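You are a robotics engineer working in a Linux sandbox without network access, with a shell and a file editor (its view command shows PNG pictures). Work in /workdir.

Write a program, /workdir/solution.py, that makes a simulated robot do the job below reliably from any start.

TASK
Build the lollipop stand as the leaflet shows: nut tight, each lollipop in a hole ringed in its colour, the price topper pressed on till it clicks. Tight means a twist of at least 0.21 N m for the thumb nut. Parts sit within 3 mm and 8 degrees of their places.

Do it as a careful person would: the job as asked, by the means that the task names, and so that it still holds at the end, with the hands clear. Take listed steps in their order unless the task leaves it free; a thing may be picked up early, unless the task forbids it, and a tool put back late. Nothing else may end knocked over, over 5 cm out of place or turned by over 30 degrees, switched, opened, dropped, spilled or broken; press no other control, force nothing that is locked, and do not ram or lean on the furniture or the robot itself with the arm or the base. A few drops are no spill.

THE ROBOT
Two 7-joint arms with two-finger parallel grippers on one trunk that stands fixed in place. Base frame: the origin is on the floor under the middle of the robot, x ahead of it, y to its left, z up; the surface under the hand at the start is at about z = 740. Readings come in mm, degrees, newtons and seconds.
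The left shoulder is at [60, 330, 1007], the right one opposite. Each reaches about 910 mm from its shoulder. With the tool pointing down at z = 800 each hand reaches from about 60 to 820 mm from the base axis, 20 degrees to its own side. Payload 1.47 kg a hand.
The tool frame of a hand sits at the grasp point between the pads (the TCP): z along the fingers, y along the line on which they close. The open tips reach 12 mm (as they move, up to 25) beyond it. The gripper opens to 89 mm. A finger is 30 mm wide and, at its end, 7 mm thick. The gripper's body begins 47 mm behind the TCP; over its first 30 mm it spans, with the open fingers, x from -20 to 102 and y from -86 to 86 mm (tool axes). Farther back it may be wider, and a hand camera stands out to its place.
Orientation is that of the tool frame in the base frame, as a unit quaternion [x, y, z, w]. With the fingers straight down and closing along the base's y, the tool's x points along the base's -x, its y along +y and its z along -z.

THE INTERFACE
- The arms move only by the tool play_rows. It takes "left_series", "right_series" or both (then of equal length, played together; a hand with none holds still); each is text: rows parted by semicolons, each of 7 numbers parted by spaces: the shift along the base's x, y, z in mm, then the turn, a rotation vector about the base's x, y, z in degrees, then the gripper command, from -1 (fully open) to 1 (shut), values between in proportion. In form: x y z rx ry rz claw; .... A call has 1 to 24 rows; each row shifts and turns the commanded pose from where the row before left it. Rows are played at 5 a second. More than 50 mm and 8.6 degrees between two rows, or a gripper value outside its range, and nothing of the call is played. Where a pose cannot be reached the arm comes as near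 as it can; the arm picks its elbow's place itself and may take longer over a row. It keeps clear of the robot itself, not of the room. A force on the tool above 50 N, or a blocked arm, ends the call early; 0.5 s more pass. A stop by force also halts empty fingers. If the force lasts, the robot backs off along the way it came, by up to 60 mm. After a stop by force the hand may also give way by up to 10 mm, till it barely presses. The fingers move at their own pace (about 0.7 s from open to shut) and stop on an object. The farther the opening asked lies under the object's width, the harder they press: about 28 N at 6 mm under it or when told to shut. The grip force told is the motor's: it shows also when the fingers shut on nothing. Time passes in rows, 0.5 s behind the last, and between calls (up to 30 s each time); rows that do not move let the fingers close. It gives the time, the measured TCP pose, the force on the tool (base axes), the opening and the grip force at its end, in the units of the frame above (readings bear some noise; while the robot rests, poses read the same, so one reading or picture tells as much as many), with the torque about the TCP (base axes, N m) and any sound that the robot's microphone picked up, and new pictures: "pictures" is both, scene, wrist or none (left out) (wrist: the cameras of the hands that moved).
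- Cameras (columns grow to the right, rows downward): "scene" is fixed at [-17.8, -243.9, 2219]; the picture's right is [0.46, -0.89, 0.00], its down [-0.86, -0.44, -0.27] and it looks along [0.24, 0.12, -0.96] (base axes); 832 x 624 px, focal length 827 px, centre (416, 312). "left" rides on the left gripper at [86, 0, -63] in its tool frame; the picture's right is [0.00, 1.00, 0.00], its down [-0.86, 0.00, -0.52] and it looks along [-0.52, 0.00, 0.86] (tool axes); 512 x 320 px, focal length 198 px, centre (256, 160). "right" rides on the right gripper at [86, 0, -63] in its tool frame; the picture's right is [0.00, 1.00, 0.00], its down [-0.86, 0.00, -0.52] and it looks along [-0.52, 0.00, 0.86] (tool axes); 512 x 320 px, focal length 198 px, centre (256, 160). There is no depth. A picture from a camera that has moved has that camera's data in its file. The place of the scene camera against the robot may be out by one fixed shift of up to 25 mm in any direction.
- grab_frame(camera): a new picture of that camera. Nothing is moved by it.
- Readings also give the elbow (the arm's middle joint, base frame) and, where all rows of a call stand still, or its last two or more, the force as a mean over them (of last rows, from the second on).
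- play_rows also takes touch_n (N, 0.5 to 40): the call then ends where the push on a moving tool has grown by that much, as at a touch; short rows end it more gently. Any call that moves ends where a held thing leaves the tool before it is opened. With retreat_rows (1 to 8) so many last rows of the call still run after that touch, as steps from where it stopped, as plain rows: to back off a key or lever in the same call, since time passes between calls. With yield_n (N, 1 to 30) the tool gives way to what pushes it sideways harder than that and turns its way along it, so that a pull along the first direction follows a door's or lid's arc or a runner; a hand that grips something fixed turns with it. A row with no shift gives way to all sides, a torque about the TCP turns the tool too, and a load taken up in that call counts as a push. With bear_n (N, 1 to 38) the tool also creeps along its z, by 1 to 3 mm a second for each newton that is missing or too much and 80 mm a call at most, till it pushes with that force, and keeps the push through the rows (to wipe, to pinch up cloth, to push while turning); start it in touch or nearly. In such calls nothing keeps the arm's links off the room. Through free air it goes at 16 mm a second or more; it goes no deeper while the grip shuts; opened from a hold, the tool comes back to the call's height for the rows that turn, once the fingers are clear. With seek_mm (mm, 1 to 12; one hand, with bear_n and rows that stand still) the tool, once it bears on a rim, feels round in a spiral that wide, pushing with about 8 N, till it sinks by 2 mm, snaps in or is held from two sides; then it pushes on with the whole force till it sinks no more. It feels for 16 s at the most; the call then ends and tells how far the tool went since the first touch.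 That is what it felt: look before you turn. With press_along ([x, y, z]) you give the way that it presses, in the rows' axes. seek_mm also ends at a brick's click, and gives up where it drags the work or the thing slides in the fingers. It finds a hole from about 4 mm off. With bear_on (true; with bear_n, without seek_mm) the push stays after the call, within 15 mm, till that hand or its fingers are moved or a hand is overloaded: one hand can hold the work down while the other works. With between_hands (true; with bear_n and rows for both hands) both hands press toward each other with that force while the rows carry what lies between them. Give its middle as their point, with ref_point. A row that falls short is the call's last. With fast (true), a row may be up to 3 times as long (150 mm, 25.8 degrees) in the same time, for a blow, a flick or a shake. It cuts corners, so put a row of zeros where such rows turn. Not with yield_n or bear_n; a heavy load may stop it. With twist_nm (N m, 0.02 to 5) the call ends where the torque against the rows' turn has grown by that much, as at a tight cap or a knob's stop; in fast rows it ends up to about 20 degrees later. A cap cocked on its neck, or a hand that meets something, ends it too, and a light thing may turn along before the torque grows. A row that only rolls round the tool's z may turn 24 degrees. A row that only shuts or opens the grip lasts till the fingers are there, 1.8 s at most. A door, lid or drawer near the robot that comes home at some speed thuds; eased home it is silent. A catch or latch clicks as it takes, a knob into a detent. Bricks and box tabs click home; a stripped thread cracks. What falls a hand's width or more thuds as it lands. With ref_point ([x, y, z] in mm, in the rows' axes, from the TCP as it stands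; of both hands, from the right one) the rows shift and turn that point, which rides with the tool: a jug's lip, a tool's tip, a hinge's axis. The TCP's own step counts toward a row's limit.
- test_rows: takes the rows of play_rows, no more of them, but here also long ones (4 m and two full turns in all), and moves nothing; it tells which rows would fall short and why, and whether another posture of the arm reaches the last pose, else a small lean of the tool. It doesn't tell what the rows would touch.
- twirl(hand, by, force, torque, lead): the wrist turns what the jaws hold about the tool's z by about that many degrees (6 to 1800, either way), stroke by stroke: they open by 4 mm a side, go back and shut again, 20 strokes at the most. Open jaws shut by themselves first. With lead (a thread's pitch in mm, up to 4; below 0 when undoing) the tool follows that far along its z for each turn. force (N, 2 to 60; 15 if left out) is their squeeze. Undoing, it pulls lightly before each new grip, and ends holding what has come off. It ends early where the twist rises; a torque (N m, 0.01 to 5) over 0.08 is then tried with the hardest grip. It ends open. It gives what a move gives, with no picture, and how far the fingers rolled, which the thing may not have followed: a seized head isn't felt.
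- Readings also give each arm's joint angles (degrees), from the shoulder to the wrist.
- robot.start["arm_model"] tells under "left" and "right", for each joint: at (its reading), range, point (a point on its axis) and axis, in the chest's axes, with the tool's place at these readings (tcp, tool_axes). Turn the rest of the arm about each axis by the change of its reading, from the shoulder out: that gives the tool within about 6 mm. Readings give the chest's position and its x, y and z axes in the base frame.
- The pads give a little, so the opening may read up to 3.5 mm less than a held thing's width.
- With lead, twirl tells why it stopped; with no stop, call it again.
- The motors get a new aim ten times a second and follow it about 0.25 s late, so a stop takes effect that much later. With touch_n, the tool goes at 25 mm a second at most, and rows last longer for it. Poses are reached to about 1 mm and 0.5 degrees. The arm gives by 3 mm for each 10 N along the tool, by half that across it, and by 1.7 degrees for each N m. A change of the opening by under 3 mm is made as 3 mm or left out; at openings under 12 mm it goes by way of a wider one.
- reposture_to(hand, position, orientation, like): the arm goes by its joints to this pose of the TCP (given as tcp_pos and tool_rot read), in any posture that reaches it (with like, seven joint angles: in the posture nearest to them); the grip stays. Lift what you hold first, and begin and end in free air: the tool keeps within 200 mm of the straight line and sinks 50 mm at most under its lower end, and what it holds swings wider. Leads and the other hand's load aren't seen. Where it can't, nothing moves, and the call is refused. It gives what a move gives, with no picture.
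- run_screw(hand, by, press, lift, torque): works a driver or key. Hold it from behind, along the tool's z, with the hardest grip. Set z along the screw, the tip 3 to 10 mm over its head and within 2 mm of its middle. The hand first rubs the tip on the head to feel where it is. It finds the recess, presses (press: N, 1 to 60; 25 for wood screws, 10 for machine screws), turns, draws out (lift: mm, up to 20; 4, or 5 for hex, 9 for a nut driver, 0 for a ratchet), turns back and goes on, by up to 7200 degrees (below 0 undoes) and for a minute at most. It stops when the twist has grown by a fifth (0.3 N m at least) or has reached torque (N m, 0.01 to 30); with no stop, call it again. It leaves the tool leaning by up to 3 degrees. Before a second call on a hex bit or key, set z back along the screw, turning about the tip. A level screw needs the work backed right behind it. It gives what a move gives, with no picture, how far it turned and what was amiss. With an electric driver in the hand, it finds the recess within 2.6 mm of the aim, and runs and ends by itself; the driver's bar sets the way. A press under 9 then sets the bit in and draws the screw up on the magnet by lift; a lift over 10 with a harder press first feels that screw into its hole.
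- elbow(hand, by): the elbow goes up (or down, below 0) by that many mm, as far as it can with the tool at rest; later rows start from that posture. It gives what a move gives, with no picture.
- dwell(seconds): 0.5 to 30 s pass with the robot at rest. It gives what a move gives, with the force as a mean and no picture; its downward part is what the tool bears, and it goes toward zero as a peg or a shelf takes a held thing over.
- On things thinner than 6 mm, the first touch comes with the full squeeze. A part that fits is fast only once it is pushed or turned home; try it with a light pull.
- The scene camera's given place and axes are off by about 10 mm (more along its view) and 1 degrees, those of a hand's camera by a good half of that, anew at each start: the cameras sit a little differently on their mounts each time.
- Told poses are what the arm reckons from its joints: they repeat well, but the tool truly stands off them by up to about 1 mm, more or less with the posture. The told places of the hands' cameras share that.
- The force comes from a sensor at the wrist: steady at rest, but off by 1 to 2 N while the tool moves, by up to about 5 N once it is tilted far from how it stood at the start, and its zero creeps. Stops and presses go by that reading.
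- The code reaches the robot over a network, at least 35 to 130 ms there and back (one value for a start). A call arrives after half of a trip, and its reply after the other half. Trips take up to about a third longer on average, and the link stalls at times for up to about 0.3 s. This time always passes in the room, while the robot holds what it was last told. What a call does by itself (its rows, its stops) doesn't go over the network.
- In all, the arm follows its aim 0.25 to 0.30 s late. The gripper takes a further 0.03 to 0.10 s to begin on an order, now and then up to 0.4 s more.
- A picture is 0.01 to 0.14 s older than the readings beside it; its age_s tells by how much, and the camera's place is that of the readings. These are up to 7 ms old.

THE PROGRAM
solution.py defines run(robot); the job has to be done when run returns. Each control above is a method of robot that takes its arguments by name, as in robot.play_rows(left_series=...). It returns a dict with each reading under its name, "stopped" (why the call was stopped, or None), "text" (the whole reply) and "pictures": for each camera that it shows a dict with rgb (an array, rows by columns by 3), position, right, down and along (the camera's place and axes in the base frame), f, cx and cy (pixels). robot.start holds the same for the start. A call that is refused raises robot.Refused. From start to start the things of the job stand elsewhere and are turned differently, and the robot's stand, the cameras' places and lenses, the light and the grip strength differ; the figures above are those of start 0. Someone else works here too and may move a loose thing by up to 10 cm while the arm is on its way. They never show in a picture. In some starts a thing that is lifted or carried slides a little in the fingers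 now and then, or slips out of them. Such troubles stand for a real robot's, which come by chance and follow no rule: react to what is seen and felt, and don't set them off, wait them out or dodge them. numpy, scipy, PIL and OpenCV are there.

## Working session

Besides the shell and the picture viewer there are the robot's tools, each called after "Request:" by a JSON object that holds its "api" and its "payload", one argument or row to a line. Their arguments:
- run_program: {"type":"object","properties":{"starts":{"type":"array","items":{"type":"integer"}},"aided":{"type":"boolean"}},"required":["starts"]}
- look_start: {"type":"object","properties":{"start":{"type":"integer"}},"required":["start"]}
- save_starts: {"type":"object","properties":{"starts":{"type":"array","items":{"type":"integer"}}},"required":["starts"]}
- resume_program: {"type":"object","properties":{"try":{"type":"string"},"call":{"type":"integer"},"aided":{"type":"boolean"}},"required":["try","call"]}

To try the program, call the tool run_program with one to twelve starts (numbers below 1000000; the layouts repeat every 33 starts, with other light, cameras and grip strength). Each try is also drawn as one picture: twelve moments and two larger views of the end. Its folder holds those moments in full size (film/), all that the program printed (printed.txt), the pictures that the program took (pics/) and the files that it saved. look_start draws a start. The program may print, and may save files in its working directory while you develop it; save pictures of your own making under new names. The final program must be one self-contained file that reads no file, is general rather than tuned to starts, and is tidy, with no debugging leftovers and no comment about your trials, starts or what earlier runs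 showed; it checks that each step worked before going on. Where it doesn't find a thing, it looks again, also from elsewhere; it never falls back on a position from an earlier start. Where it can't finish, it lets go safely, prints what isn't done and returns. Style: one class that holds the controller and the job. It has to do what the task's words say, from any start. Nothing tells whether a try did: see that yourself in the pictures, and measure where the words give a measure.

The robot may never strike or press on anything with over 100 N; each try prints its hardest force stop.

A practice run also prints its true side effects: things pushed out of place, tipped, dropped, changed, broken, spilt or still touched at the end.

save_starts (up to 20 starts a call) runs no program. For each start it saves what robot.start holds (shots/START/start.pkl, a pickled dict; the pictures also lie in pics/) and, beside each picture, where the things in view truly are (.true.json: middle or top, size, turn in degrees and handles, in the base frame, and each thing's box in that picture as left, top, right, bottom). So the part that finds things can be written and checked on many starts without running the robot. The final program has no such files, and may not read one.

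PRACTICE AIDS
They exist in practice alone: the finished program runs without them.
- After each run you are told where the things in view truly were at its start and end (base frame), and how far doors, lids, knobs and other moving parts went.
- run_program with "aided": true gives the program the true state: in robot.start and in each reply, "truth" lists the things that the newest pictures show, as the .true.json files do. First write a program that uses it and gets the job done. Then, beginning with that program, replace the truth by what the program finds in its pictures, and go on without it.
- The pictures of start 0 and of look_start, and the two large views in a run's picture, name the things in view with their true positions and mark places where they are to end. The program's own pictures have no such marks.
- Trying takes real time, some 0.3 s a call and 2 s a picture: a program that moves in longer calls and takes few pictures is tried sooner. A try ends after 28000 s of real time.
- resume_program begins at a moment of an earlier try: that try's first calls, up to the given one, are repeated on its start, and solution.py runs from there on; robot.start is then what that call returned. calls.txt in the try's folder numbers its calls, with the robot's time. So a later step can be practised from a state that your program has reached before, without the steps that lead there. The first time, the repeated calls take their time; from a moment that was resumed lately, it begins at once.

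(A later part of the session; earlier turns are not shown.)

Request:
{"api": "run_program", "payload": {
  "starts": [139,200,201,202,203,204,206,207]
}}

```text
start 139: the program ran to its end; ended at 1456 s after 785 calls; force stops 0; side effects: none; picture: runs/051_start139/film.png
truly, at the start (base frame, mm): stand foot middle [495.0, 8.0, 828.0], turned 56.0 degrees; large tier middle [770.0, 426.0, 761.0], turned 39.0 degrees; small tier middle [351.0, 261.0, 759.0], turned 79.0 degrees; spacer middle [498.0, 277.0, 751.0], turned -151.0 degrees; spacer middle [337.0, 496.0, 751.0], turned 107.0 degrees; collar middle [360.0, 98.0, 744.0], turned -15.0 degrees; red lollipop middle [294.0, -238.0, 748.0], turned -117.0 degrees; red lollipop middle [535.0, -246.0, 748.0], turned 162.0 degrees; red lollipop middle [536.0, -276.0, 748.0], turned 145.0 degrees; red lollipop middle [697.0, -322.0, 748.0], turned -51.0 degrees; green lollipop middle [309.0, -485.0, 748.0], turned -27.0 degrees; green lollipop middle [317.0, -2.0, 748.0], turned 149.0 degrees; green lollipop middle [433.0, -270.0, 748.0], turned -61.0 degrees; green lollipop middle [338.0, -61.0, 748.0], turned 18.0 degrees; yellow lollipop middle [300.0, -414.0, 748.0], turned -70.0 degrees; yellow lollipop middle [284.0, -325.0, 748.0], turned -14.0 degrees
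truly, at the end (base frame, mm): stand foot middle [495.0, 8.0, 828.0], turned 56.0 degrees; large tier middle [494.0, 8.0, 799.0], turned 54.0 degrees; small tier middle [495.0, 7.0, 861.0], turned 54.0 degrees; collar middle [494.0, 8.0, 884.0], turned -14.0 degrees; red lollipop middle [450.0, -56.0, 829.0], turned -40.0 degrees; red lollipop middle [428.0, 58.0, 829.0], turned -134.0 degrees; red lollipop middle [538.0, 73.0, 829.0], turned 140.0 degrees; red lollipop middle [557.0, -38.0, 829.0], turned 60.0 degrees; green lollipop middle [418.0, -5.0, 829.0], turned 50.0 degrees; green lollipop middle [507.0, -75.0, 829.0], turned 15.0 degrees; green lollipop middle [573.0, 17.0, 829.0], turned 112.0 degrees; green lollipop middle [481.0, 88.0, 829.0], turned 176.0 degrees; yellow lollipop middle [453.0, -3.0, 893.0], turned 149.0 degrees; yellow lollipop middle [532.0, 16.0, 893.0], turned 30.0 degrees; yellow lollipop middle [498.0, -35.0, 893.0], turned 129.0 degrees; yellow lollipop middle [485.0, 49.0, 893.0], turned 72.0 degrees
[84 pick] Setback: the fingers did not close on the spacer.
The stand is built.
calls 785 t 1455.6 cpu 112 stack 8 planted 12 tight True

start 200: the program ran to its end; ended at 1322 s after 699 calls; force stops 0; side effects: none; picture: runs/051_start200/film.png
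truly, at the start (base frame, mm): stand foot middle [579.0, 56.0, 828.0], turned 82.0 degrees; large tier middle [460.0, 265.0, 761.0], turned -105.0 degrees; small tier middle [404.0, 490.0, 759.0], turned 167.0 degrees; spacer middle [614.0, 250.0, 751.0], turned -72.0 degrees; spacer middle [665.0, 358.0, 751.0], turned -113.0 degrees; collar middle [373.0, -1.0, 744.0], turned 86.0 degrees; red lollipop middle [547.0, -50.0, 748.0], turned -58.0 degrees; red lollipop middle [460.0, -419.0, 748.0], turned 68.0 degrees; red lollipop middle [435.0, -257.0, 748.0], turned 105.0 degrees; red lollipop middle [634.0, -176.0, 748.0], turned -100.0 degrees; green lollipop middle [550.0, -245.0, 748.0], turned 119.0 degrees; green lollipop middle [692.0, -133.0, 748.0], turned -179.0 degrees; green lollipop middle [350.0, -259.0, 748.0], turned -121.0 degrees; green lollipop middle [717.0, -353.0, 748.0], turned 117.0 degrees; yellow lollipop middle [646.0, -421.0, 748.0], turned 141.0 degrees; yellow lollipop middle [435.0, -80.0, 748.0], turned 163.0 degrees
truly, at the end (base frame, mm): large tier middle [579.0, 56.0, 799.0], turned -97.0 degrees; small tier middle [579.0, 56.0, 861.0], turned 174.0 degrees; collar middle [579.0, 56.0, 884.0], turned 84.0 degrees; red lollipop middle [587.0, 133.0, 829.0], turned 161.0 degrees; red lollipop middle [496.0, 64.0, 829.0], turned -107.0 degrees; red lollipop middle [655.0, 49.0, 829.0], turned 74.0 degrees; red lollipop middle [569.0, -22.0, 829.0], turned -16.0 degrees; green lollipop middle [639.0, 104.0, 829.0], turned 119.0 degrees; green lollipop middle [518.0, 9.0, 829.0], turned -52.0 degrees; green lollipop middle [531.0, 116.0, 829.0], turned -143.0 degrees; green lollipop middle [627.0, -6.0, 829.0], turned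 25.0 degrees; yellow lollipop middle [548.0, 33.0, 893.0], turned -16.0 degrees; yellow lollipop middle [550.0, 89.0, 893.0], turned 90.0 degrees; yellow lollipop middle [608.0, 82.0, 893.0], turned 75.0 degrees; yellow lollipop middle [607.0, 26.0, 893.0], turned -35.0 degrees; thumb nut middle [579.0, 56.0, 896.0], turned -129.0 degrees
The stand is built.
calls 699 t 1322.2 cpu 84 stack 8 planted 12 tight True

start 201: the program ran to its end; ended at 1398 s after 761 calls; force stops 0; side effects: none; picture: runs/051_start201/film.png
truly, at the start (base frame, mm): stand foot middle [597.0, -23.0, 828.0], turned 89.0 degrees; large tier middle [618.0, 186.0, 761.0], turned -83.0 degrees; small tier middle [431.0, 391.0, 759.0], turned 176.0 degrees; spacer middle [879.0, 308.0, 751.0], turned -37.0 degrees; spacer middle [666.0, 442.0, 751.0], turned -44.0 degrees; collar middle [397.0, -40.0, 744.0], turned 13.0 degrees; red lollipop middle [492.0, -227.0, 748.0], turned 12.0 degrees; red lollipop middle [776.0, -330.0, 748.0], turned 148.0 degrees; red lollipop middle [636.0, -481.0, 748.0], turned 34.0 degrees; red lollipop middle [409.0, -339.0, 768.0], turned -156.0 degrees; green lollipop middle [720.0, -273.0, 748.0], turned -69.0 degrees; green lollipop middle [481.0, -309.0, 748.0], turned -95.0 degrees; green lollipop middle [366.0, -489.0, 748.0], turned 168.0 degrees; green lollipop middle [553.0, -157.0, 748.0], turned 88.0 degrees; yellow lollipop middle [471.0, -507.0, 748.0], turned -121.0 degrees; yellow lollipop middle [724.0, -232.0, 748.0], turned -100.0 degrees
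truly, at the end (base frame, mm): large tier middle [597.0, -23.0, 799.0], turned -92.0 degrees; small tier middle [597.0, -23.0, 861.0], turned 178.0 degrees; collar middle [597.0, -23.0, 884.0], turned 12.0 degrees; red lollipop middle [674.0, -25.0, 829.0], turned 87.0 degrees; red lollipop middle [601.0, 60.0, 829.0], turned 169.0 degrees; red lollipop middle [598.0, -102.0, 829.0], turned 3.0 degrees; red lollipop middle [520.0, -19.0, 829.0], turned -63.0 degrees; green lollipop middle [653.0, 30.0, 829.0], turned 135.0 degrees; green lollipop middle [650.0, -79.0, 829.0], turned 45.0 degrees; green lollipop middle [541.0, -76.0, 829.0], turned -33.0 degrees; green lollipop middle [545.0, 34.0, 829.0], turned -147.0 degrees; yellow lollipop middle [626.0, -50.0, 893.0], turned 131.0 degrees; yellow lollipop middle [627.0, 9.0, 893.0], turned 11.0 degrees; yellow lollipop middle [570.0, 10.0, 893.0], turned -17.0 degrees; yellow lollipop middle [569.0, -50.0, 893.0], turned -42.0 degrees; thumb nut middle [597.0, -23.0, 896.0], turned -137.0 degrees
[607 plant] Setback: the yellow has slipped out of the left hand.
The stand is built.
calls 761 t 1398.3 cpu 91 stack 8 planted 12 tight True

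start 202: the program ran to its end; ended at 1477 s after 790 calls; force stops 0; side effects: none; picture: runs/051_start202/film.png
truly, at the start (base frame, mm): stand foot middle [509.0, -61.0, 828.0], turned 180.0 degrees; large tier middle [629.0, 220.0, 761.0], turned 11.0 degrees; small tier middle [427.0, 266.0, 759.0], turned -106.0 degrees; spacer middle [594.0, 374.0, 751.0], turned -12.0 degrees; spacer middle [819.0, 317.0, 751.0], turned 117.0 degrees; collar middle [438.0, 47.0, 744.0], turned -5.0 degrees; red lollipop middle [698.0, -263.0, 748.0], turned -168.0 degrees; red lollipop middle [314.0, -377.0, 741.0], turned 169.0 degrees; red lollipop middle [701.0, -454.0, 748.0], turned 127.0 degrees; red lollipop middle [759.0, -404.0, 748.0], turned 35.0 degrees; green lollipop middle [498.0, -501.0, 748.0], turned 103.0 degrees; green lollipop middle [369.0, -220.0, 748.0], turned 129.0 degrees; green lollipop middle [405.0, -455.0, 748.0], turned -91.0 degrees; green lollipop middle [340.0, -415.0, 747.0], turned 135.0 degrees; yellow lollipop middle [498.0, -230.0, 748.0], turned 28.0 degrees; yellow lollipop middle [476.0, -302.0, 748.0], turned -107.0 degrees
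truly, at the end (base frame, mm): stand foot middle [509.0, -61.0, 828.0], turned 179.0 degrees; large tier middle [508.0, -61.0, 799.0], turned -1.0 degrees; small tier middle [509.0, -60.0, 861.0], turned -91.0 degrees; collar middle [508.0, -61.0, 884.0], turned -5.0 degrees; red lollipop middle [505.0, -140.0, 829.0], turned 0.0 degrees; red lollipop middle [428.0, -61.0, 829.0], turned -108.0 degrees; red lollipop middle [508.0, 16.0, 829.0], turned 164.0 degrees; red lollipop middle [590.0, -65.0, 829.0], turned 93.0 degrees; green lollipop middle [453.0, -119.0, 829.0], turned -45.0 degrees; green lollipop middle [561.0, -5.0, 829.0], turned 134.0 degrees; green lollipop middle [454.0, -7.0, 829.0], turned 21.0 degrees; green lollipop middle [566.0, -122.0, 829.0], turned 44.0 degrees; yellow lollipop middle [477.0, -87.0, 893.0], turned -49.0 degrees; yellow lollipop middle [540.0, -88.0, 893.0], turned -53.0 degrees; yellow lollipop middle [480.0, -29.0, 893.0], turned -44.0 degrees; yellow lollipop middle [537.0, -28.0, 893.0], turned 39.0 degrees
[26 pick] Setback: the fingers did not close on the spacer.
[703 hand_over] Setback: the topper does not sit in the right hand as it should.
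The stand is built.
calls 790 t 1477.0 cpu 98 stack 8 planted 12 tight True

start 203: the program ran to its end; ended at 2876 s after 1579 calls; force stops 0; side effects: none; picture: runs/051_start203/film.png
truly, at the start (base frame, mm): stand foot middle [531.0, 128.0, 828.0], turned -179.0 degrees; large tier middle [475.0, 319.0, 761.0], turned -85.0 degrees; small tier middle [297.0, 431.0, 759.0], turned -96.0 degrees; spacer middle [677.0, 431.0, 751.0], turned -90.0 degrees; spacer middle [612.0, 259.0, 751.0], turned -24.0 degrees; collar middle [315.0, 310.0, 744.0], turned -60.0 degrees; red lollipop middle [296.0, -167.0, 748.0], turned 34.0 degrees; red lollipop middle [405.0, 52.0, 748.0], turned -16.0 degrees; red lollipop middle [652.0, -369.0, 748.0], turned -168.0 degrees; green lollipop middle [486.0, -376.0, 748.0], turned 90.0 degrees; green lollipop middle [702.0, -145.0, 748.0], turned -65.0 degrees; green lollipop middle [244.0, -271.0, 748.0], turned -23.0 degrees; green lollipop middle [594.0, -389.0, 759.0], turned 8.0 degrees; yellow lollipop middle [613.0, -152.0, 748.0], turned 9.0 degrees; yellow lollipop middle [383.0, -191.0, 748.0], turned 55.0 degrees; yellow lollipop middle [539.0, -404.0, 748.0], turned 109.0 degrees
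truly, at the end (base frame, mm): stand foot middle [531.0, 128.0, 828.0], turned -179.0 degrees; large tier middle [531.0, 128.0, 799.0], turned -89.0 degrees; small tier middle [531.0, 128.0, 861.0], turned -89.0 degrees; red lollipop middle [691.0, 684.0, 748.0], turned 172.0 degrees; red lollipop middle [531.0, 51.0, 829.0], turned 1.0 degrees; red lollipop middle [530.0, 205.0, 829.0], turned 164.0 degrees; red lollipop middle [607.0, 129.0, 829.0], turned 90.0 degrees; green lollipop middle [586.0, 71.0, 829.0], turned 45.0 degrees; green lollipop middle [584.0, 183.0, 829.0], turned 132.0 degrees; green lollipop middle [478.0, 73.0, 829.0], turned -43.0 degrees; green lollipop middle [475.0, 183.0, 829.0], turned -126.0 degrees; yellow lollipop middle [558.0, 156.0, 893.0], turned -136.0 degrees; yellow lollipop middle [500.0, 162.0, 893.0], turned -30.0 degrees; yellow lollipop middle [506.0, 98.0, 893.0], turned 46.0 degrees; thumb nut middle [531.0, 128.0, 896.0], turned 136.0 degrees; price topper middle [531.0, 128.0, 957.0], turned -179.0 degrees
[314 hand_over] Setback: the red has slipped out of the left hand.
[388 pick] Setback: the green has slipped out of the right hand.
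[651 plant] Setback: the yellow has slipped out of the right hand.
[1111 plant] Setback: no hand can bring the red to the stand.
[1246 plant] Setback: no hand can bring the red to the stand.
[1349 lay_down] Setback: the red has slipped out of the left hand.
[1480 plant] Setback: no hand can bring the red to the stand.
[1550 lay_down] Setback: the red has slipped out of the left hand.
[1571 lay_down] Setback: there is no room to lay the red down.
[1573 lay_down] Setback: there is no room to lay the red down.
[1574 lay_down] Setback: there is no room to lay the red down.
Stopping: there is no room to lay the red down.
[1575 lay_down] Stopping: there is no room to lay the red down.
Not done: stand 1 red lollipop(s).
calls 1579 t 2875.8 cpu 357 stack 8 planted 11 tight True

start 204: the program ran to its end; ended at 1643 s after 876 calls; force stops 0; side effects: none; picture: runs/051_start204/film.png
truly, at the start (base frame, mm): stand foot middle [610.0, -72.0, 828.0], turned 66.0 degrees; large tier middle [583.0, 175.0, 761.0], turned -114.0 degrees; small tier middle [365.0, 100.0, 759.0], turned -114.0 degrees; spacer middle [376.0, 214.0, 751.0], turned -77.0 degrees; spacer middle [642.0, 333.0, 751.0], turned 108.0 degrees; collar middle [386.0, -144.0, 744.0], turned 89.0 degrees; red lollipop middle [325.0, -433.0, 748.0], turned -28.0 degrees; red lollipop middle [554.0, -209.0, 755.0], turned -171.0 degrees; red lollipop middle [641.0, -217.0, 748.0], turned -167.0 degrees; red lollipop middle [729.0, -526.0, 748.0], turned -102.0 degrees; green lollipop middle [496.0, -361.0, 748.0], turned -121.0 degrees; green lollipop middle [365.0, -544.0, 748.0], turned -124.0 degrees; green lollipop middle [437.0, -227.0, 748.0], turned -124.0 degrees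; green lollipop middle [381.0, -333.0, 748.0], turned -57.0 degrees; yellow lollipop middle [468.0, -549.0, 748.0], turned -31.0 degrees; yellow lollipop middle [622.0, -345.0, 748.0], turned 105.0 degrees
truly, at the end (base frame, mm): large tier middle [610.0, -73.0, 799.0], turned -115.0 degrees; small tier middle [611.0, -72.0, 861.0], turned -114.0 degrees; collar middle [610.0, -72.0, 884.0], turned 89.0 degrees; red lollipop middle [539.0, -41.0, 829.0], turned -133.0 degrees; red lollipop middle [680.0, -108.0, 829.0], turned 64.0 degrees; red lollipop middle [644.0, -4.0, 829.0], turned 78.0 degrees; red lollipop middle [575.0, -141.0, 829.0], turned -15.0 degrees; green lollipop middle [637.0, -145.0, 829.0], turned 23.0 degrees; green lollipop middle [537.0, -98.0, 829.0], turned -60.0 degrees; green lollipop middle [583.0, -1.0, 829.0], turned -166.0 degrees; green lollipop middle [682.0, -46.0, 829.0], turned 103.0 degrees; yellow lollipop middle [622.0, -111.0, 893.0], turned -126.0 degrees; yellow lollipop middle [569.0, -85.0, 893.0], turned 49.0 degrees; yellow lollipop middle [646.0, -56.0, 893.0], turned 111.0 degrees; yellow lollipop middle [594.0, -35.0, 893.0], turned 134.0 degrees; thumb nut middle [610.0, -72.0, 896.0], turned 153.0 degrees
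[48 pick] Setback: the fingers did not close on the large tier.
[179 pick] Setback: the red has slipped out of the right hand.
[522 pick] Setback: the yellow has slipped out of the right hand.
[548 hand_over] Setback: the yellow has slipped out of the right hand.
[699 plant] Setback: the yellow lollipop does not go into its hole.
The stand is built.
calls 876 t 1643.1 cpu 132 stack 8 planted 12 tight True

start 206: the program ran to its end; ended at 1489 s after 818 calls; force stops 0; side effects: none; picture: runs/051_start206/film.png
truly, at the start (base frame, mm): stand foot middle [421.0, 141.0, 828.0], turned 26.0 degrees; large tier middle [423.0, 432.0, 761.0], turned -155.0 degrees; small tier middle [451.0, 690.0, 759.0], turned 34.0 degrees; spacer middle [731.0, 603.0, 751.0], turned 77.0 degrees; spacer middle [662.0, 510.0, 751.0], turned 85.0 degrees; collar middle [583.0, 134.0, 744.0], turned -59.0 degrees; red lollipop middle [448.0, -98.0, 748.0], turned -97.0 degrees; red lollipop middle [652.0, -149.0, 748.0], turned -165.0 degrees; red lollipop middle [648.0, -74.0, 748.0], turned 99.0 degrees; red lollipop middle [586.0, -288.0, 748.0], turned 144.0 degrees; green lollipop middle [440.0, -304.0, 748.0], turned 106.0 degrees; green lollipop middle [358.0, -296.0, 748.0], turned -133.0 degrees; green lollipop middle [603.0, 59.0, 748.0], turned -81.0 degrees; green lollipop middle [632.0, -205.0, 762.0], turned 86.0 degrees; yellow lollipop middle [261.0, -107.0, 748.0], turned -161.0 degrees; yellow lollipop middle [599.0, -13.0, 748.0], turned 173.0 degrees
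truly, at the end (base frame, mm): stand foot middle [421.0, 141.0, 828.0], turned 26.0 degrees; large tier middle [421.0, 142.0, 799.0], turned -156.0 degrees; small tier middle [421.0, 142.0, 861.0], turned 25.0 degrees; collar middle [422.0, 142.0, 884.0], turned -59.0 degrees; red lollipop middle [351.0, 110.0, 829.0], turned -79.0 degrees; red lollipop middle [390.0, 218.0, 829.0], turned 116.0 degrees; red lollipop middle [494.0, 171.0, 829.0], turned 105.0 degrees; red lollipop middle [450.0, 70.0, 829.0], turned 13.0 degrees; green lollipop middle [395.0, 69.0, 829.0], turned -30.0 degrees; green lollipop middle [449.0, 213.0, 829.0], turned 146.0 degrees; green lollipop middle [493.0, 113.0, 829.0], turned 57.0 degrees; green lollipop middle [348.0, 166.0, 829.0], turned -119.0 degrees; yellow lollipop middle [434.0, 184.0, 893.0], turned 50.0 degrees; yellow lollipop middle [380.0, 153.0, 893.0], turned -164.0 degrees; yellow lollipop middle [411.0, 104.0, 893.0], turned -39.0 degrees; yellow lollipop middle [457.0, 129.0, 893.0], turned 107.0 degrees
[89 pick] Setback: the spacer has slipped out of the left hand.
[216 hand_over] Setback: the red has slipped out of the right hand.
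The stand is built.
calls 818 t 1488.5 cpu 113 stack 8 planted 12 tight True

start 207: the program ran to its end; ended at 1328 s after 730 calls; force stops 0; side effects: none; picture: runs/051_start207/film.png
truly, at the start (base frame, mm): stand foot middle [541.0, 204.0, 828.0], turned 156.0 degrees; large tier middle [500.0, 444.0, 761.0], turned -78.0 degrees; small tier middle [312.0, 571.0, 759.0], turned 178.0 degrees; spacer middle [678.0, 530.0, 751.0], turned -110.0 degrees; spacer middle [301.0, 699.0, 751.0], turned -158.0 degrees; collar middle [408.0, 294.0, 744.0], turned -67.0 degrees; red lollipop middle [350.0, 150.0, 748.0], turned 174.0 degrees; red lollipop middle [275.0, -73.0, 748.0], turned -127.0 degrees; red lollipop middle [324.0, -83.0, 748.0], turned 157.0 degrees; red lollipop middle [333.0, -3.0, 748.0], turned 61.0 degrees; green lollipop middle [550.0, -274.0, 748.0], turned 113.0 degrees; green lollipop middle [576.0, -314.0, 748.0], turned -97.0 degrees; green lollipop middle [646.0, -96.0, 748.0], turned -121.0 degrees; green lollipop middle [697.0, -71.0, 748.0], turned -131.0 degrees; yellow lollipop middle [297.0, 186.0, 748.0], turned 4.0 degrees; yellow lollipop middle [284.0, -278.0, 748.0], turned -172.0 degrees
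truly, at the end (base frame, mm): large tier middle [541.0, 204.0, 799.0], turned -115.0 degrees; small tier middle [541.0, 204.0, 861.0], turned 156.0 degrees; collar middle [541.0, 204.0, 884.0], turned -67.0 degrees; red lollipop middle [612.0, 173.0, 829.0], turned 72.0 degrees; red lollipop middle [509.0, 134.0, 829.0], turned -43.0 degrees; red lollipop middle [469.0, 237.0, 829.0], turned -117.0 degrees; red lollipop middle [575.0, 276.0, 829.0], turned 149.0 degrees; green lollipop middle [514.0, 276.0, 829.0], turned -160.0 degrees; green lollipop middle [567.0, 132.0, 829.0], turned 14.0 degrees; green lollipop middle [468.0, 178.0, 829.0], turned -53.0 degrees; green lollipop middle [613.0, 230.0, 829.0], turned 104.0 degrees; yellow lollipop middle [558.0, 167.0, 893.0], turned -143.0 degrees; yellow lollipop middle [503.0, 192.0, 893.0], turned -24.0 degrees; yellow lollipop middle [522.0, 241.0, 893.0], turned 111.0 degrees; yellow lollipop middle [582.0, 223.0, 893.0], turned -29.0 degrees; thumb nut middle [541.0, 204.0, 896.0], turned -15.0 degrees
[534 hand_over] Setback: the yellow has slipped out of the right hand.
[608 pick] Setback: the yellow has slipped out of the right hand.
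The stand is built.
calls 730 t 1327.6 cpu 82 stack 8 planted 12 tight True
```

```bash
cd /workdir && grep -n "^#\|SETBACK\|=> survey\|^      red" runs/051_start203/log.txt | cut -c1-170 | awk -F: '$1>0' | grep -v "green\|yellow\|check_stand\|aim_stick\|sight_stand" | sed -n '1,140p'
```

```text
1:# survey @0
9:   => survey missing [] planted 0 mounts {'left': array([ 5.9,  3. , -5.8, -0.1,  0.3,  0.5]), 'right': array([ 5. , -3.2,  1. , -0.3, -0. ,  0.1])}
21:      red[396.8  17.8 752.5] az74 el-7 s0.76 st0.47
22:      red[ 643.4 -335.5  752.5] az-78 el-7 s0.73 st0.40
23:      red[ 253.4 -207.4  752.5] az166 el-20 s0.71 st0.34
24:      red[ 315.9 -194.9  752.5] az124 el-7 s0.76 st0.33
33:# thread spacer 16 (35,39) @7
47:## pick spacer[612.3 259.1 740. ] yaw-0.0 s0.99 grasp(left [612.3 272.1 770.5] lean[-35.   0.   0.] yaw-90 o50 w29.7 c0.0) @23
61:## lower left 16 -0.0 @35
80:# thread large tier 38 (30,34) @45
83:## pick large tier[476.1 318.2 740. ] yaw5.1 s0.89 grasp(left [470.5 308.6 788.6] lean[ 26. -15.   0.] yaw60 o50 w32.0 c0.0) @45
95:## lower left 38 1.0 @55
114:# thread spacer 80 (27,31) @65
117:## pick spacer[677.8 430.8 740. ] yaw0.0 s0.98 grasp(left [681.2 440.2 770.5] lean[-25.4   9.2   0. ] yaw-110 o50 w29.7 c0.0) @65
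148:## lower left 80 -0.0 @102
167:# thread small tier 102 (0,-12,12) @112
170:## pick small tier[297.3 430.5 740. ] yaw84.5 s0.86 grasp(left [301.1 431.9 786.9] lean[-4.1 11.3  0. ] yaw-160 o50 w32.0 c1.1) @112
182:## lower left 102 91.0 @124
198:# thread collar 140 (0,-10,10) @134
201:## pick collar[316.9 308.6 740. ] yaw0.0 s0.79 grasp(left [320.1 308.6 768.6] lean[ 0. 10.  0.] yaw180 o50 w32.0 c1.2) @134
212:## lower left 140 0.0 @145
224:# thread nut 149 (0) @153
235:## pick nut[340.9 222.2 740. ] yaw-0.0 s0.83 grasp(right [340.9 222.2 769.3] lean[0. 0. 0.] yaw150 o50 w29.7 c0.0) @164
246:## lower right 149 -0.0 @174
253:## screw right @179
262:# plant red @183
263:## pick red[ 643.4 -335.5  752.5] az-78 el-7 s0.73 grasp(right [ 652.3 -377.2  766.5] lean[0. 0. 0.] yaw102 o26 w4.0 c0.3) @183
272:## hand_over right 0 pose([  0.   0. -15.] lean[0. 0. 0.] yaw-0) @192
296:# plant red @216
297:## pick red[ 315.9 -194.9  752.5] az124 el-7 s0.76 grasp(left [ 291.7 -159.7  766.5] lean[0. 0. 0.] yaw124 o26 w4.0 c1.7) @216
306:## hand_over left 0 pose([  0.   0. -15.] lean[0. 0. 0.] yaw-0) @227
332:# plant red @251
333:## pick red[396.8  17.8 752.5] az74 el-7 s0.76 grasp(right [406.7  59.3 768.6] lean[-2.  -7.7  0. ] yaw-104 o26 w4.0 c3.0) @251
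342:## hand_over right 0 pose([  0.   0. -15.] lean[0. 0. 0.] yaw-8) @261
366:# plant red @283
367:## relocate red[ 253.4 -207.4  752.5] az166 el-20 s0.71 (left,right) @283
368:### pick red[ 253.4 -207.4  752.5] az166 el-20 s0.71 grasp(right [ 256.1 -204.6  771. ] lean[-10.9  10.3   0. ] yaw136 o38 w25.0 c3.3) @283
378:### lay_down right (left,right) @293
387:## pick red[ 399.5 -105.6  752.5] az142 el-7 s0.64 grasp(left [366.  -79.3 766.5] lean[0. 0. 0.] yaw142 o26 w4.0 c1.1) @300
398:## hand_over left 0 pose([  0.   0. -15.] lean[0. 0. 0.] yaw23) @311
401:!! SETBACK the red has slipped out of the left hand
402:# free_hands @314
406:# survey @318
413:   => survey missing [] planted 3 mounts {'left': array([ 5.6,  2.3, -5.9, -0.2,  0.3,  0.5]), 'right': array([ 4.1, -4. ,  0.6, -0.4,  0. ,  0.1])}
419:      red[414.6 -31.9 752.5] az144 el-7 s0.75 st0.32
428:# plant red @324
429:## pick red[414.6 -31.9 752.5] az144 el-7 s0.75 grasp(left [379.9  -7.2 766.5] lean[0. 0. 0.] yaw144 o26 w4.0 c1.1) @324
439:## hand_over left 0 pose([  0.   0. -15.] lean[0. 0. 0.] yaw-0) @336
492:# free_hands @388
498:# survey @394
543:   => survey missing [] planted 3 mounts {'left': array([ 5.6,  2.3, -5.9, -0.2,  0.3,  0.5]), 'right': array([ 4.1, -4. ,  0.6, -0.4,  0. ,  0.1])}
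557:      red[474.8 120.5 870.6] az164 el-66 s0.69 st0.21 cpu16.2
568:## hand_over right 0 pose([  0.   0. -15.] lean[0. 0. 0.] yaw-0) @465
603:## hand_over right 0 pose([  0.   0. -15.] lean[0. 0. 0.] yaw-0) @498
640:### lay_down right (left,right) @531
659:## hand_over left 0 pose([  0.   0. -15.] lean[0. 0. 0.] yaw5) @548
698:### lay_down right (left,right) @587
715:## hand_over right 0 pose([  0.   0. -15.] lean[0. 0. 0.] yaw0) @601
749:## hand_over left 0 pose([  0.   0. -15.] lean[0. 0. 0.] yaw-0) @632
763:# free_hands @651
767:# survey @655
810:   => survey missing [] planted 7 mounts {'left': array([ 5.6,  2.3, -5.9, -0.2,  0.3,  0.5]), 'right': array([ 4.1, -4. ,  0.6, -0.4,  0. ,  0.1])}
820:      red[474.8 120.5 870.7] az164 el-66 s0.66 st0.21 cpu14.7
831:## hand_over right 0 pose([  0.   0. -15.] lean[0. 0. 0.] yaw-0) @725
866:## hand_over left 0 pose([  0.   0. -15.] lean[0. 0. 0.] yaw-0) @761
902:## hand_over right 0 pose([  0.   0. -15.] lean[0. 0. 0.] yaw-0) @796
943:## hand_over right 0 pose([  0.   0. -15.] lean[0. 0. 0.] yaw-0) @838
969:# crown @864
970:## pick topper[356.3  20.8 753. ] az105 el-6 s0.68 grasp(left [354.4  27.5 766.2] lean[0. 0. 0.] yaw105 o44 w25.0 c0.4) @864
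979:## hand_over left -10 pose([ 1.7  0.  79.8] lean[ 0. 10.  0.] yaw-0) @873
998:## find_socket right namespace(hand='right', tool=(array([ 530. ,  127.7, 1033.6]), array([[ 1. ,  0. ,  0.2],
1132:## find_socket right namespace(hand='right', tool=(array([ 530. ,  127.7, 1033.6]), array([[ 1. ,  0. ,  0.2],
1273:# free_hands @910
1277:# survey @916
1325:   => survey missing [] planted 11 mounts {'left': array([ 5.6,  2.3, -5.9, -0.2,  0.3,  0.5]), 'right': array([ 4.1, -4. ,  0.6, -0.4,  0. ,  0.1])}
1330:      red[474.9 120.6 870.8] az164 el-66 s0.61 st0.22 cpu12.7
1331:# plant red @985
1332:## relocate red[474.9 120.6 870.8] az164 el-66 s0.61 (left,right) @985
1333:### pick red[474.9 120.6 870.8] az164 el-66 s0.61 grasp(right [466.8 118.9 883.3] lean[  7.  -32.5   0. ] yaw-12 o38 w25.0 c7.2) @985
1345:### lay_down right (left,right) @995
1353:## relocate red[380.4 -81.4 752.5] az109 el-7 s0.61 (left,right) @1002
1354:### pick red[380.4 -81.4 752.5] az109 el-7 s0.61 grasp(left [366.4 -41.1 766.5] lean[0. 0. 0.] yaw109 o26 w4.0 c-0.0) @1002
1364:### lay_down left (left,right) @1012
1372:## relocate red[ 339.3 -185.8  752.5] az40 el-7 s0.83 (left,right) @1018
1373:### pick red[ 339.3 -185.8  752.5] az40 el-7 s0.83 grasp(left [ 371.8 -158.2  766.5] lean[0. 0. 0.] yaw40 o26 w4.0 c-0.0) @1018
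1383:### lay_down left (left,right) @1027
1391:## relocate red[419.6 -45.7 752.5] az40 el-7 s0.83 (left,right) @1033
1392:### pick red[419.6 -45.7 752.5] az40 el-7 s0.83 grasp(left [452.3 -18.4 766.5] lean[0. 0. 0.] yaw40 o26 w4.0 c-0.0) @1033
1401:### lay_down left (left,right) @1041
1409:## relocate red[570.2 -94.5 752.5] az60 el-7 s0.83 (left,right) @1047
1410:### pick red[570.2 -94.5 752.5] az60 el-7 s0.83 grasp(left [591.6 -57.7 766.5] lean[0. 0. 0.] yaw60 o26 w4.0 c-0.0) @1047
1419:### lay_down left (left,right) @1055
1428:## relocate red[377.5 260.  752.5] az-100 el-7 s0.86 (left,right) @1062
1429:### pick red[377.5 260.  752.5] az-100 el-7 s0.86 grasp(right [370.  218.  766.5] lean[0. 0. 0.] yaw-100 o26 w4.0 c-0.0) @1062
1440:### lay_down right (left,right) @1073
1449:## relocate red[399.8  56.1 752.5] az140 el-7 s0.83 (left,right) @1083
1450:### pick red[399.8  56.1 752.5] az140 el-7 s0.83 grasp(right [367.   83.4 766.5] lean[0. 0. 0.] yaw140 o26 w4.0 c-0.0) @1083
1459:### lay_down right (left,right) @1091
1467:## relocate red[549.3 -72.9 752.5] az120 el-7 s0.81 (left,right) @1097
1468:### pick red[549.3 -72.9 752.5] az120 el-7 s0.81 grasp(right [528.2 -35.8 766.5] lean[0. 0. 0.] yaw120 o26 w4.0 c-0.0) @1097
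1477:### lay_down right (left,right) @1105
1485:!! SETBACK no hand can bring the red to the stand
1486:# free_hands @1111
1492:# survey @1117
1499:   => survey missing [] planted 11 mounts {'left': array([ 5.6,  2.3, -5.9, -0.2,  0.3,  0.5]), 'right': array([ 4.1, -4. ,  0.6, -0.4,  0. ,  0.1])}
1504:      red[ 577.1 -196.   752.5] az101 el-7 s0.73 st0.37 cpu2.9
1505:# plant red @1123
1506:## relocate red[ 577.1 -196.   752.5] az101 el-7 s0.73 (left,right) @1123
1507:### pick red[ 577.1 -196.   752.5] az101 el-7 s0.73 grasp(right [ 569.3 -154.1  766.5] lean[0. 0. 0.] yaw101 o26 w4.0 c-0.0) @1123
1517:### lay_down right (left,right) @1133
1525:## relocate red[ 647.7 -132.9  752.5] az120 el-7 s0.83 (left,right) @1139
1526:### pick red[ 647.7 -132.9  752.5] az120 el-7 s0.83 grasp(right [626.5 -95.9 766.5] lean[0. 0. 0.] yaw120 o26 w4.0 c-0.0) @1139
1535:### lay_down right (left,right) @1147
1544:## relocate red[387.4 356.9 752.5] az-120 el-7 s0.78 (left,right) @1155
1545:### pick red[387.4 356.9 752.5] az-120 el-7 s0.78 grasp(left [366.1 319.9 766.5] lean[0. 0. 0.] yaw-120 o26 w4.0 c0.5) @1155
1555:### lay_down left (left,right) @1165
1563:## relocate red[441.4 241.3 752.5] az80 el-7 s0.86 (left,right) @1171
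1564:### pick red[441.4 241.3 752.5] az80 el-7 s0.86 grasp(left [448.7 283.3 766.5] lean[0. 0. 0.] yaw-100 o26 w4.0 c0.1) @1171
1574:### lay_down left (left,right) @1184
1582:## relocate red[497.3 325.1 752.5] az-40 el-7 s0.75 (left,right) @1190
1583:### pick red[497.3 325.1 752.5] az-40 el-7 s0.75 grasp(left [530.  297.7 766.5] lean[0. 0. 0.] yaw140 o26 w4.0 c-0.0) @1190
1592:### lay_down left (left,right) @1198
1600:## relocate red[407.3 379.8 752.5] az-0 el-7 s0.58 (left,right) @1204
1601:### pick red[407.3 379.8 752.5] az-0 el-7 s0.58 grasp(left [449.9 379.7 766.5] lean[0. 0. 0.] yaw180 o26 w4.0 c0.1) @1204
1610:### lay_down left (left,right) @1212
1618:## relocate red[329.7 426.8 752.5] az20 el-7 s0.56 (left,right) @1218
1619:### pick red[329.7 426.8 752.5] az20 el-7 s0.56 grasp(left [369.8 441.1 766.5] lean[0. 0. 0.] yaw-160 o26 w4.0 c0.3) @1218
1628:### lay_down left (left,right) @1226
1636:## relocate red[539.  398.7 752.5] az-80 el-7 s0.67 (left,right) @1232
1637:### pick red[539.  398.7 752.5] az-80 el-7 s0.67 grasp(left [546.3 356.7 766.5] lean[0. 0. 0.] yaw-80 o26 w4.0 c-0.0) @1232
1646:### lay_down left (left,right) @1240
1654:!! SETBACK no hand can bring the red to the stand
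1655:# free_hands @1246
1660:# survey @1251
1667:   => survey missing [] planted 11 mounts {'left': array([ 5.6,  2.3, -5.9, -0.2,  0.3,  0.5]), 'right': array([ 4.1, -4. ,  0.6, -0.4,  0. ,  0.1])}
1672:      red[632.6 219.4 752.5] az100 el-7 s0.81 st0.49 cpu2.8
1673:# plant red @1257
1674:## relocate red[632.6 219.4 752.5] az100 el-7 s0.81 (left,right) @1257
1675:### pick red[632.6 219.4 752.5] az100 el-7 s0.81 grasp(left [625.2 261.3 766.5] lean[0. 0. 0.] yaw100 o26 w4.0 c-0.0) @1257
1686:### lay_down left (left,right) @1268
```

```bash
cd /workdir && grep -h "^TIGHT" runs/051_*/log.txt | awk '{k=$3" "$5; n[k]++; if(!(k in m)||$6<m[k])m[k]=$6} END{for(k in n)print k,n[k],m[k]}' | sort
```

```text
descend/pick block 14 0.0
descend/pick foot* 1 7.8
descend/pick leaflet 4 4.2
descend/pick peg 5 block
descend/pick red* 4 2.8
descend/pick small 1 tier*
descend/pick yellow* 1 1.9
insert/plant nut* 2 6.9
insert/plant small 30 tier*
leave_post/thread foot* 6 6.7
leave_post/thread large 3 tier*
leave_post/thread nut* 4 7.1
leave_post/thread small 4 tier*
leave_post/thread spacer* 3 6.3
lift/pick leaflet 1 3.1
lift/pick red* 1 1.8
lift/pick yellow* 1 0.5
lower/thread collar* 5 0.0
lower/thread foot* 64 -3.4
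lower/thread large 5 tier*
lower/thread small 7 tier*
plant/persist small 1 tier*
travel/approach leaflet 2 4.6
travel/approach red* 1 0.7
travel/hand_over leaflet 2 0.3
```

```bash
cd /workdir && sed -n '428,560p' runs/051_start203/log.txt | sed 's/ J\[.*\] e[0-9]*//' | cut -c1-210 | grep -v "^ *\(39[5-9]\|4[0-5][0-9]\) " ; ls runs/051_start203/v | tr '\n' ' ' | grep -o '\b3[3-9][0-9]_[a-z]*' | tr '\n' ' '
```

```text
# plant red @324
## pick red[414.6 -31.9 752.5] az144 el-7 s0.75 grasp(left [379.9  -7.2 766.5] lean[0. 0. 0.] yaw144 o26 w4.0 c1.1) @324
   326  662.4  r7   r [306.6,-560.6,1041.1] g88.7 F[0.2,-0.3,0.5] 
   330  665.9  r11  [pic] l [378.0,-6.6,841.6] g43.9 F[0.5,0.4,0.6] 
   331  667.1  r1   l [378.2,-6.4,841.8] g25.9 F[0.2,0.4,0.3] 
   332  668.0  r1   l [375.6,-10.2,799.2] g25.9 F[0.6,0.1,1.0] 
   333  670.0  r7 touch_n=5  l [376.5,-9.9,766.4] g25.9 F[0.6,0.5,0.5] M[-0.09,0.11,0.01] 
   334  671.2  r1   l [376.6,-9.8,766.4] g4.0 F[0.6,0.5,0.7] 
   335  672.3  r2   l [377.1,-9.8,778.2] g4.0 F[0.1,0.4,0.2] 
   336  673.5  r3   l [376.2,-9.4,841.7] g4.0 F[0.3,0.1,0.4] 
   => pick ['red[43.8 -0.  13.8] az-180 el8 s0.86'] cpu0.6
## hand_over left 0 pose([  0.   0. -15.] lean[0. 0. 0.] yaw-0) @336
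   337  674.8 elbow r0 by=300  l [376.6,-9.6,841.5] g4.0 F[0.4,-0.1,0.6] left hand out of reach, approached as far as the arm can: row 1
   341  677.8  r9   l [533.6,-7.6,891.8] g4.0 F[0.3,0.5,0.6] 
   343  680.9  r12   r [529.8,-89.3,955.8] g45.2 F[0.3,0.3,0.7] 
   344  682.0  r2  [pic] l [532.8,-8.0,892.1] g4.0 F[0.5,0.4,0.6] M[0.01,0.1,-0.03] 
   345  682.8  r1   r [528.6,-84.0,947.1] g45.2 F[0.2,-0.1,0.4] 
   346  685.1  r8 touch_n=4  r [532.7,-59.7,919.9] g45.2 F[-0.3,-0.1,0.0] M[0.05,-0.07,-0.04] 
   347  686.8  r1   r [532.5,-60.0,919.9] g24.8 F[-2.2,0.6,0.5] 
   348  687.9  r1   l [532.6,-7.0,891.8] g25.9 F[0.1,0.2,0.7] 
   349  689.3  r4   l [531.9,32.0,936.7] g25.9 F[0.5,0.4,0.6] 
   350  690.5 elbow r0 by=300  l [532.4,31.4,937.1] g25.9 F[0.0,0.5,0.5] left hand out of reach, approached as far as the arm can: row 1
   353  694.8  r17   l [307.8,560.6,1040.3] g25.9 F[0.5,0.1,0.8] 
   => hand_over ['red[ 0.  0. 15.] az0 el90 s0.86'] cpu0.8
   357  700.9  r24   r [475.1,63.2,990.6] g24.5 F[0.4,-0.1,0.2] 
   358  704.3  r14  [pic] r [447.3,124.5,921.9] g24.5 F[0.0,0.0,0.0] 
## aim_stick right [450.7 126.4 794. ] [[-1.   0.3  0. ]
 [ 0.3  1.   0. ]
 [ 0.   0.  -1. ]] @358
   359  705.6  r3  [pic] r [453.1,133.9,909.1] g24.5 F[-0.1,-0.6,0.3] 
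   => aim_stick hole [450.7 126.4 794. ] tip [-2.4  3.5 94.2] head [-0.2  0.  11.8] cpu0.1
   360  706.7  r2   r [446.1,125.6,901.8] g24.5 F[0.4,0.5,0.2] 
   361  707.7  r2   r [446.3,125.7,895.7] g24.5 F[0.3,-0.2,0.7] 
   362  708.7  r2   r [448.7,127.3,895.5] g24.5 F[-0.1,0.0,0.3] 
   363  709.7  r2   r [450.2,127.2,895.4] g24.5 F[0.1,0.0,0.1] 
TIGHT 364 insert/plant right small tier* 4.1 2/2 ends 12.3 4.1
   364  712.6  r11 touch_n=3  r [450.0,127.5,870.3] g24.5 F[0.5,0.1,2.6] M[0.02,0.0,0.0] 
TIGHT 365 insert/plant right small tier* 4.4 1/4 ends 4.1 29.2
   365  714.4  r6  [pic] r [449.7,126.9,913.0] g24.5 F[0.3,-0.4,0.0] 
## aim_stick right [450.5 126.1 794. ] [[-1.   0.3  0. ]
 [ 0.3  1.   0. ]
 [ 0.   0.  -1. ]] @365
   366  715.5  r2  [pic] r [453.5,134.3,906.2] g24.5 F[0.1,0.0,0.5] 
   => aim_stick hole [450.5 126.1 794. ] tip [-9.5  2.9 97.6] head [-0.  -0.  15.7] cpu0.1
   367  716.5  r1   r [447.5,125.3,905.1] g24.5 F[0.2,-0.1,0.0] 
   368  717.5  r2   r [448.4,124.7,899.2] g24.5 F[0.2,-0.7,0.3] 
   369  718.5  r2   r [450.6,126.1,899.6] g24.5 F[0.2,-0.5,0.2] 
   370  719.6  r2   r [451.2,126.8,899.3] g24.5 F[0.0,-0.3,0.4] 
TIGHT 371 insert/plant right small tier* 3.9 2/2 ends 15.1 3.9
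   371  722.2  r11 touch_n=3  r [451.3,126.7,881.0] g24.5 F[0.1,0.1,0.0] M[-0.01,-0.03,0.0] stopped in row 10 (right hand): TOUCH
   372  723.2  r1   r [451.2,126.7,881.0] g37.6 F[-0.1,0.0,0.4] 
   373  724.7  r4  [pic] r [451.4,126.2,926.3] g37.6 F[0.3,-0.1,0.3] 
# plant green @373
## pick green[ 670.3 -160.9  752.5] az26 el-7 s0.72 grasp(right [ 708.6 -142.2  766.5] lean[0. 0. 0.] yaw-154 o26 w4.0 c0.3) @373
   374  727.6 elbow r0 by=300  r [451.0,126.4,925.5] g37.6 F[0.1,-0.1,0.2] right hand out of reach, approached as far as the arm can: row 1
   381  733.3  r19  [pic] r [703.8,-143.4,841.4] g43.6 F[0.1,0.3,0.3] 
   382  734.7  r1   r [703.7,-143.5,841.2] g25.6 F[0.1,0.2,0.2] 
   383  736.4  r1   r [704.6,-143.6,799.8] g25.6 F[0.0,-0.5,0.5] 
   384  738.4  r7 touch_n=5  r [707.0,-142.7,768.4] g25.6 F[0.6,0.2,0.7] M[-0.01,0.07,-0.01] 
   385  740.0  r1 touch_n=5  r [706.4,-143.2,765.3] g25.6 F[0.3,-0.2,0.4] M[0.05,0.01,0.0] 
   386  741.2  r1   r [706.4,-143.3,764.7] g4.0 F[-0.1,-0.2,1.4] 
   387  742.2  r2   r [706.2,-143.1,777.1] g4.0 F[0.1,-0.1,0.2] 
   388  743.5  r3   r [705.9,-144.3,839.5] g0.0 F[-0.5,-0.1,0.3] stopped in row 3 (right hand): the held thing left the tool; the commanded pose is now the measured one
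!! SETBACK the green has slipped out of the right hand
# free_hands @388
   389  744.5  r1   l [307.8,560.6,1040.1] g40.9 F[0.2,-0.2,0.8] 
   390  745.5  r1   r [706.0,-144.2,839.9] g14.8 F[0.0,0.2,0.5] 
   391  746.3  r1   r [705.7,-144.2,850.0] g14.8 F[-0.1,-0.6,-0.2] 
   393  750.1  r14   r [309.3,-560.0,1040.8] g14.8 F[-0.2,-0.3,-0.1] 
   394  751.3 elbow r0 by=300  r [309.8,-559.8,1040.3] g14.8 F[0.1,0.1,0.1] right hand out of reach, approached as far as the arm can: row 1
# survey @394
   => survey missing [] planted 3 mounts {'left': array([ 5.6,  2.3, -5.9, -0.2,  0.3,  0.5]), 'right': array([ 4.1, -4. ,  0.6, -0.4,  0. ,  0.1])}
      foot[532.3 127.4 740. ] yaw1.0 s0.98 st1.00
      block[ 445.6 -286.5  740. ] yaw175.0 s0.87 st1.00
      leaflet[704.6 164.4 740. ] yaw7.8 s0.58 st1.00
      peg block[ 480.  -130.4  740. ] yaw-0.8 s0.79 st1.00
      topper[356.2  20.8 752.8] az105 el-6 s0.67 st1.00
      green[ 598.5 -422.1  752.5] az98 el11 s0.75 st0.50
      green[ 520.5 -375.1  752.5] az-179 el-7 s0.73 st0.42
      green[ 231.6 -302.8  752.5] az68 el-7 s0.76 st0.40
      green[ 677.8 -153.6  752.5] az25 el-7 s0.69 st0.37
      yellow[ 571.5 -392.3  752.5] az-161 el-7 s0.74 st0.45
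      yellow[ 412.4 -210.3  752.5] az146 el-7 s0.69 st0.38
      yellow[ 618.3 -186.   752.5] az99 el-7 s0.68 st0.37
      yellow[ 293.8 -119.4  752.5] az124 el-7 s0.80 st0.31
      red[474.8 120.5 870.6] az164 el-66 s0.69 st0.21 cpu16.2
# plant green @457
## pick green[ 677.8 -153.6  752.5] az25 el-7 s0.69 grasp(right [ 716.6 -135.9  766.5] lean[0. 0. 0.] yaw-156 o26 w4.0 c0.3) @457
330_left 344_left 344_right 358_right 359_right 365_right 366_right 373_right 381_right 395_left 395_right 396_left 396_right 397_left 397_right 398_left 398_right 399_left 399_right 
```

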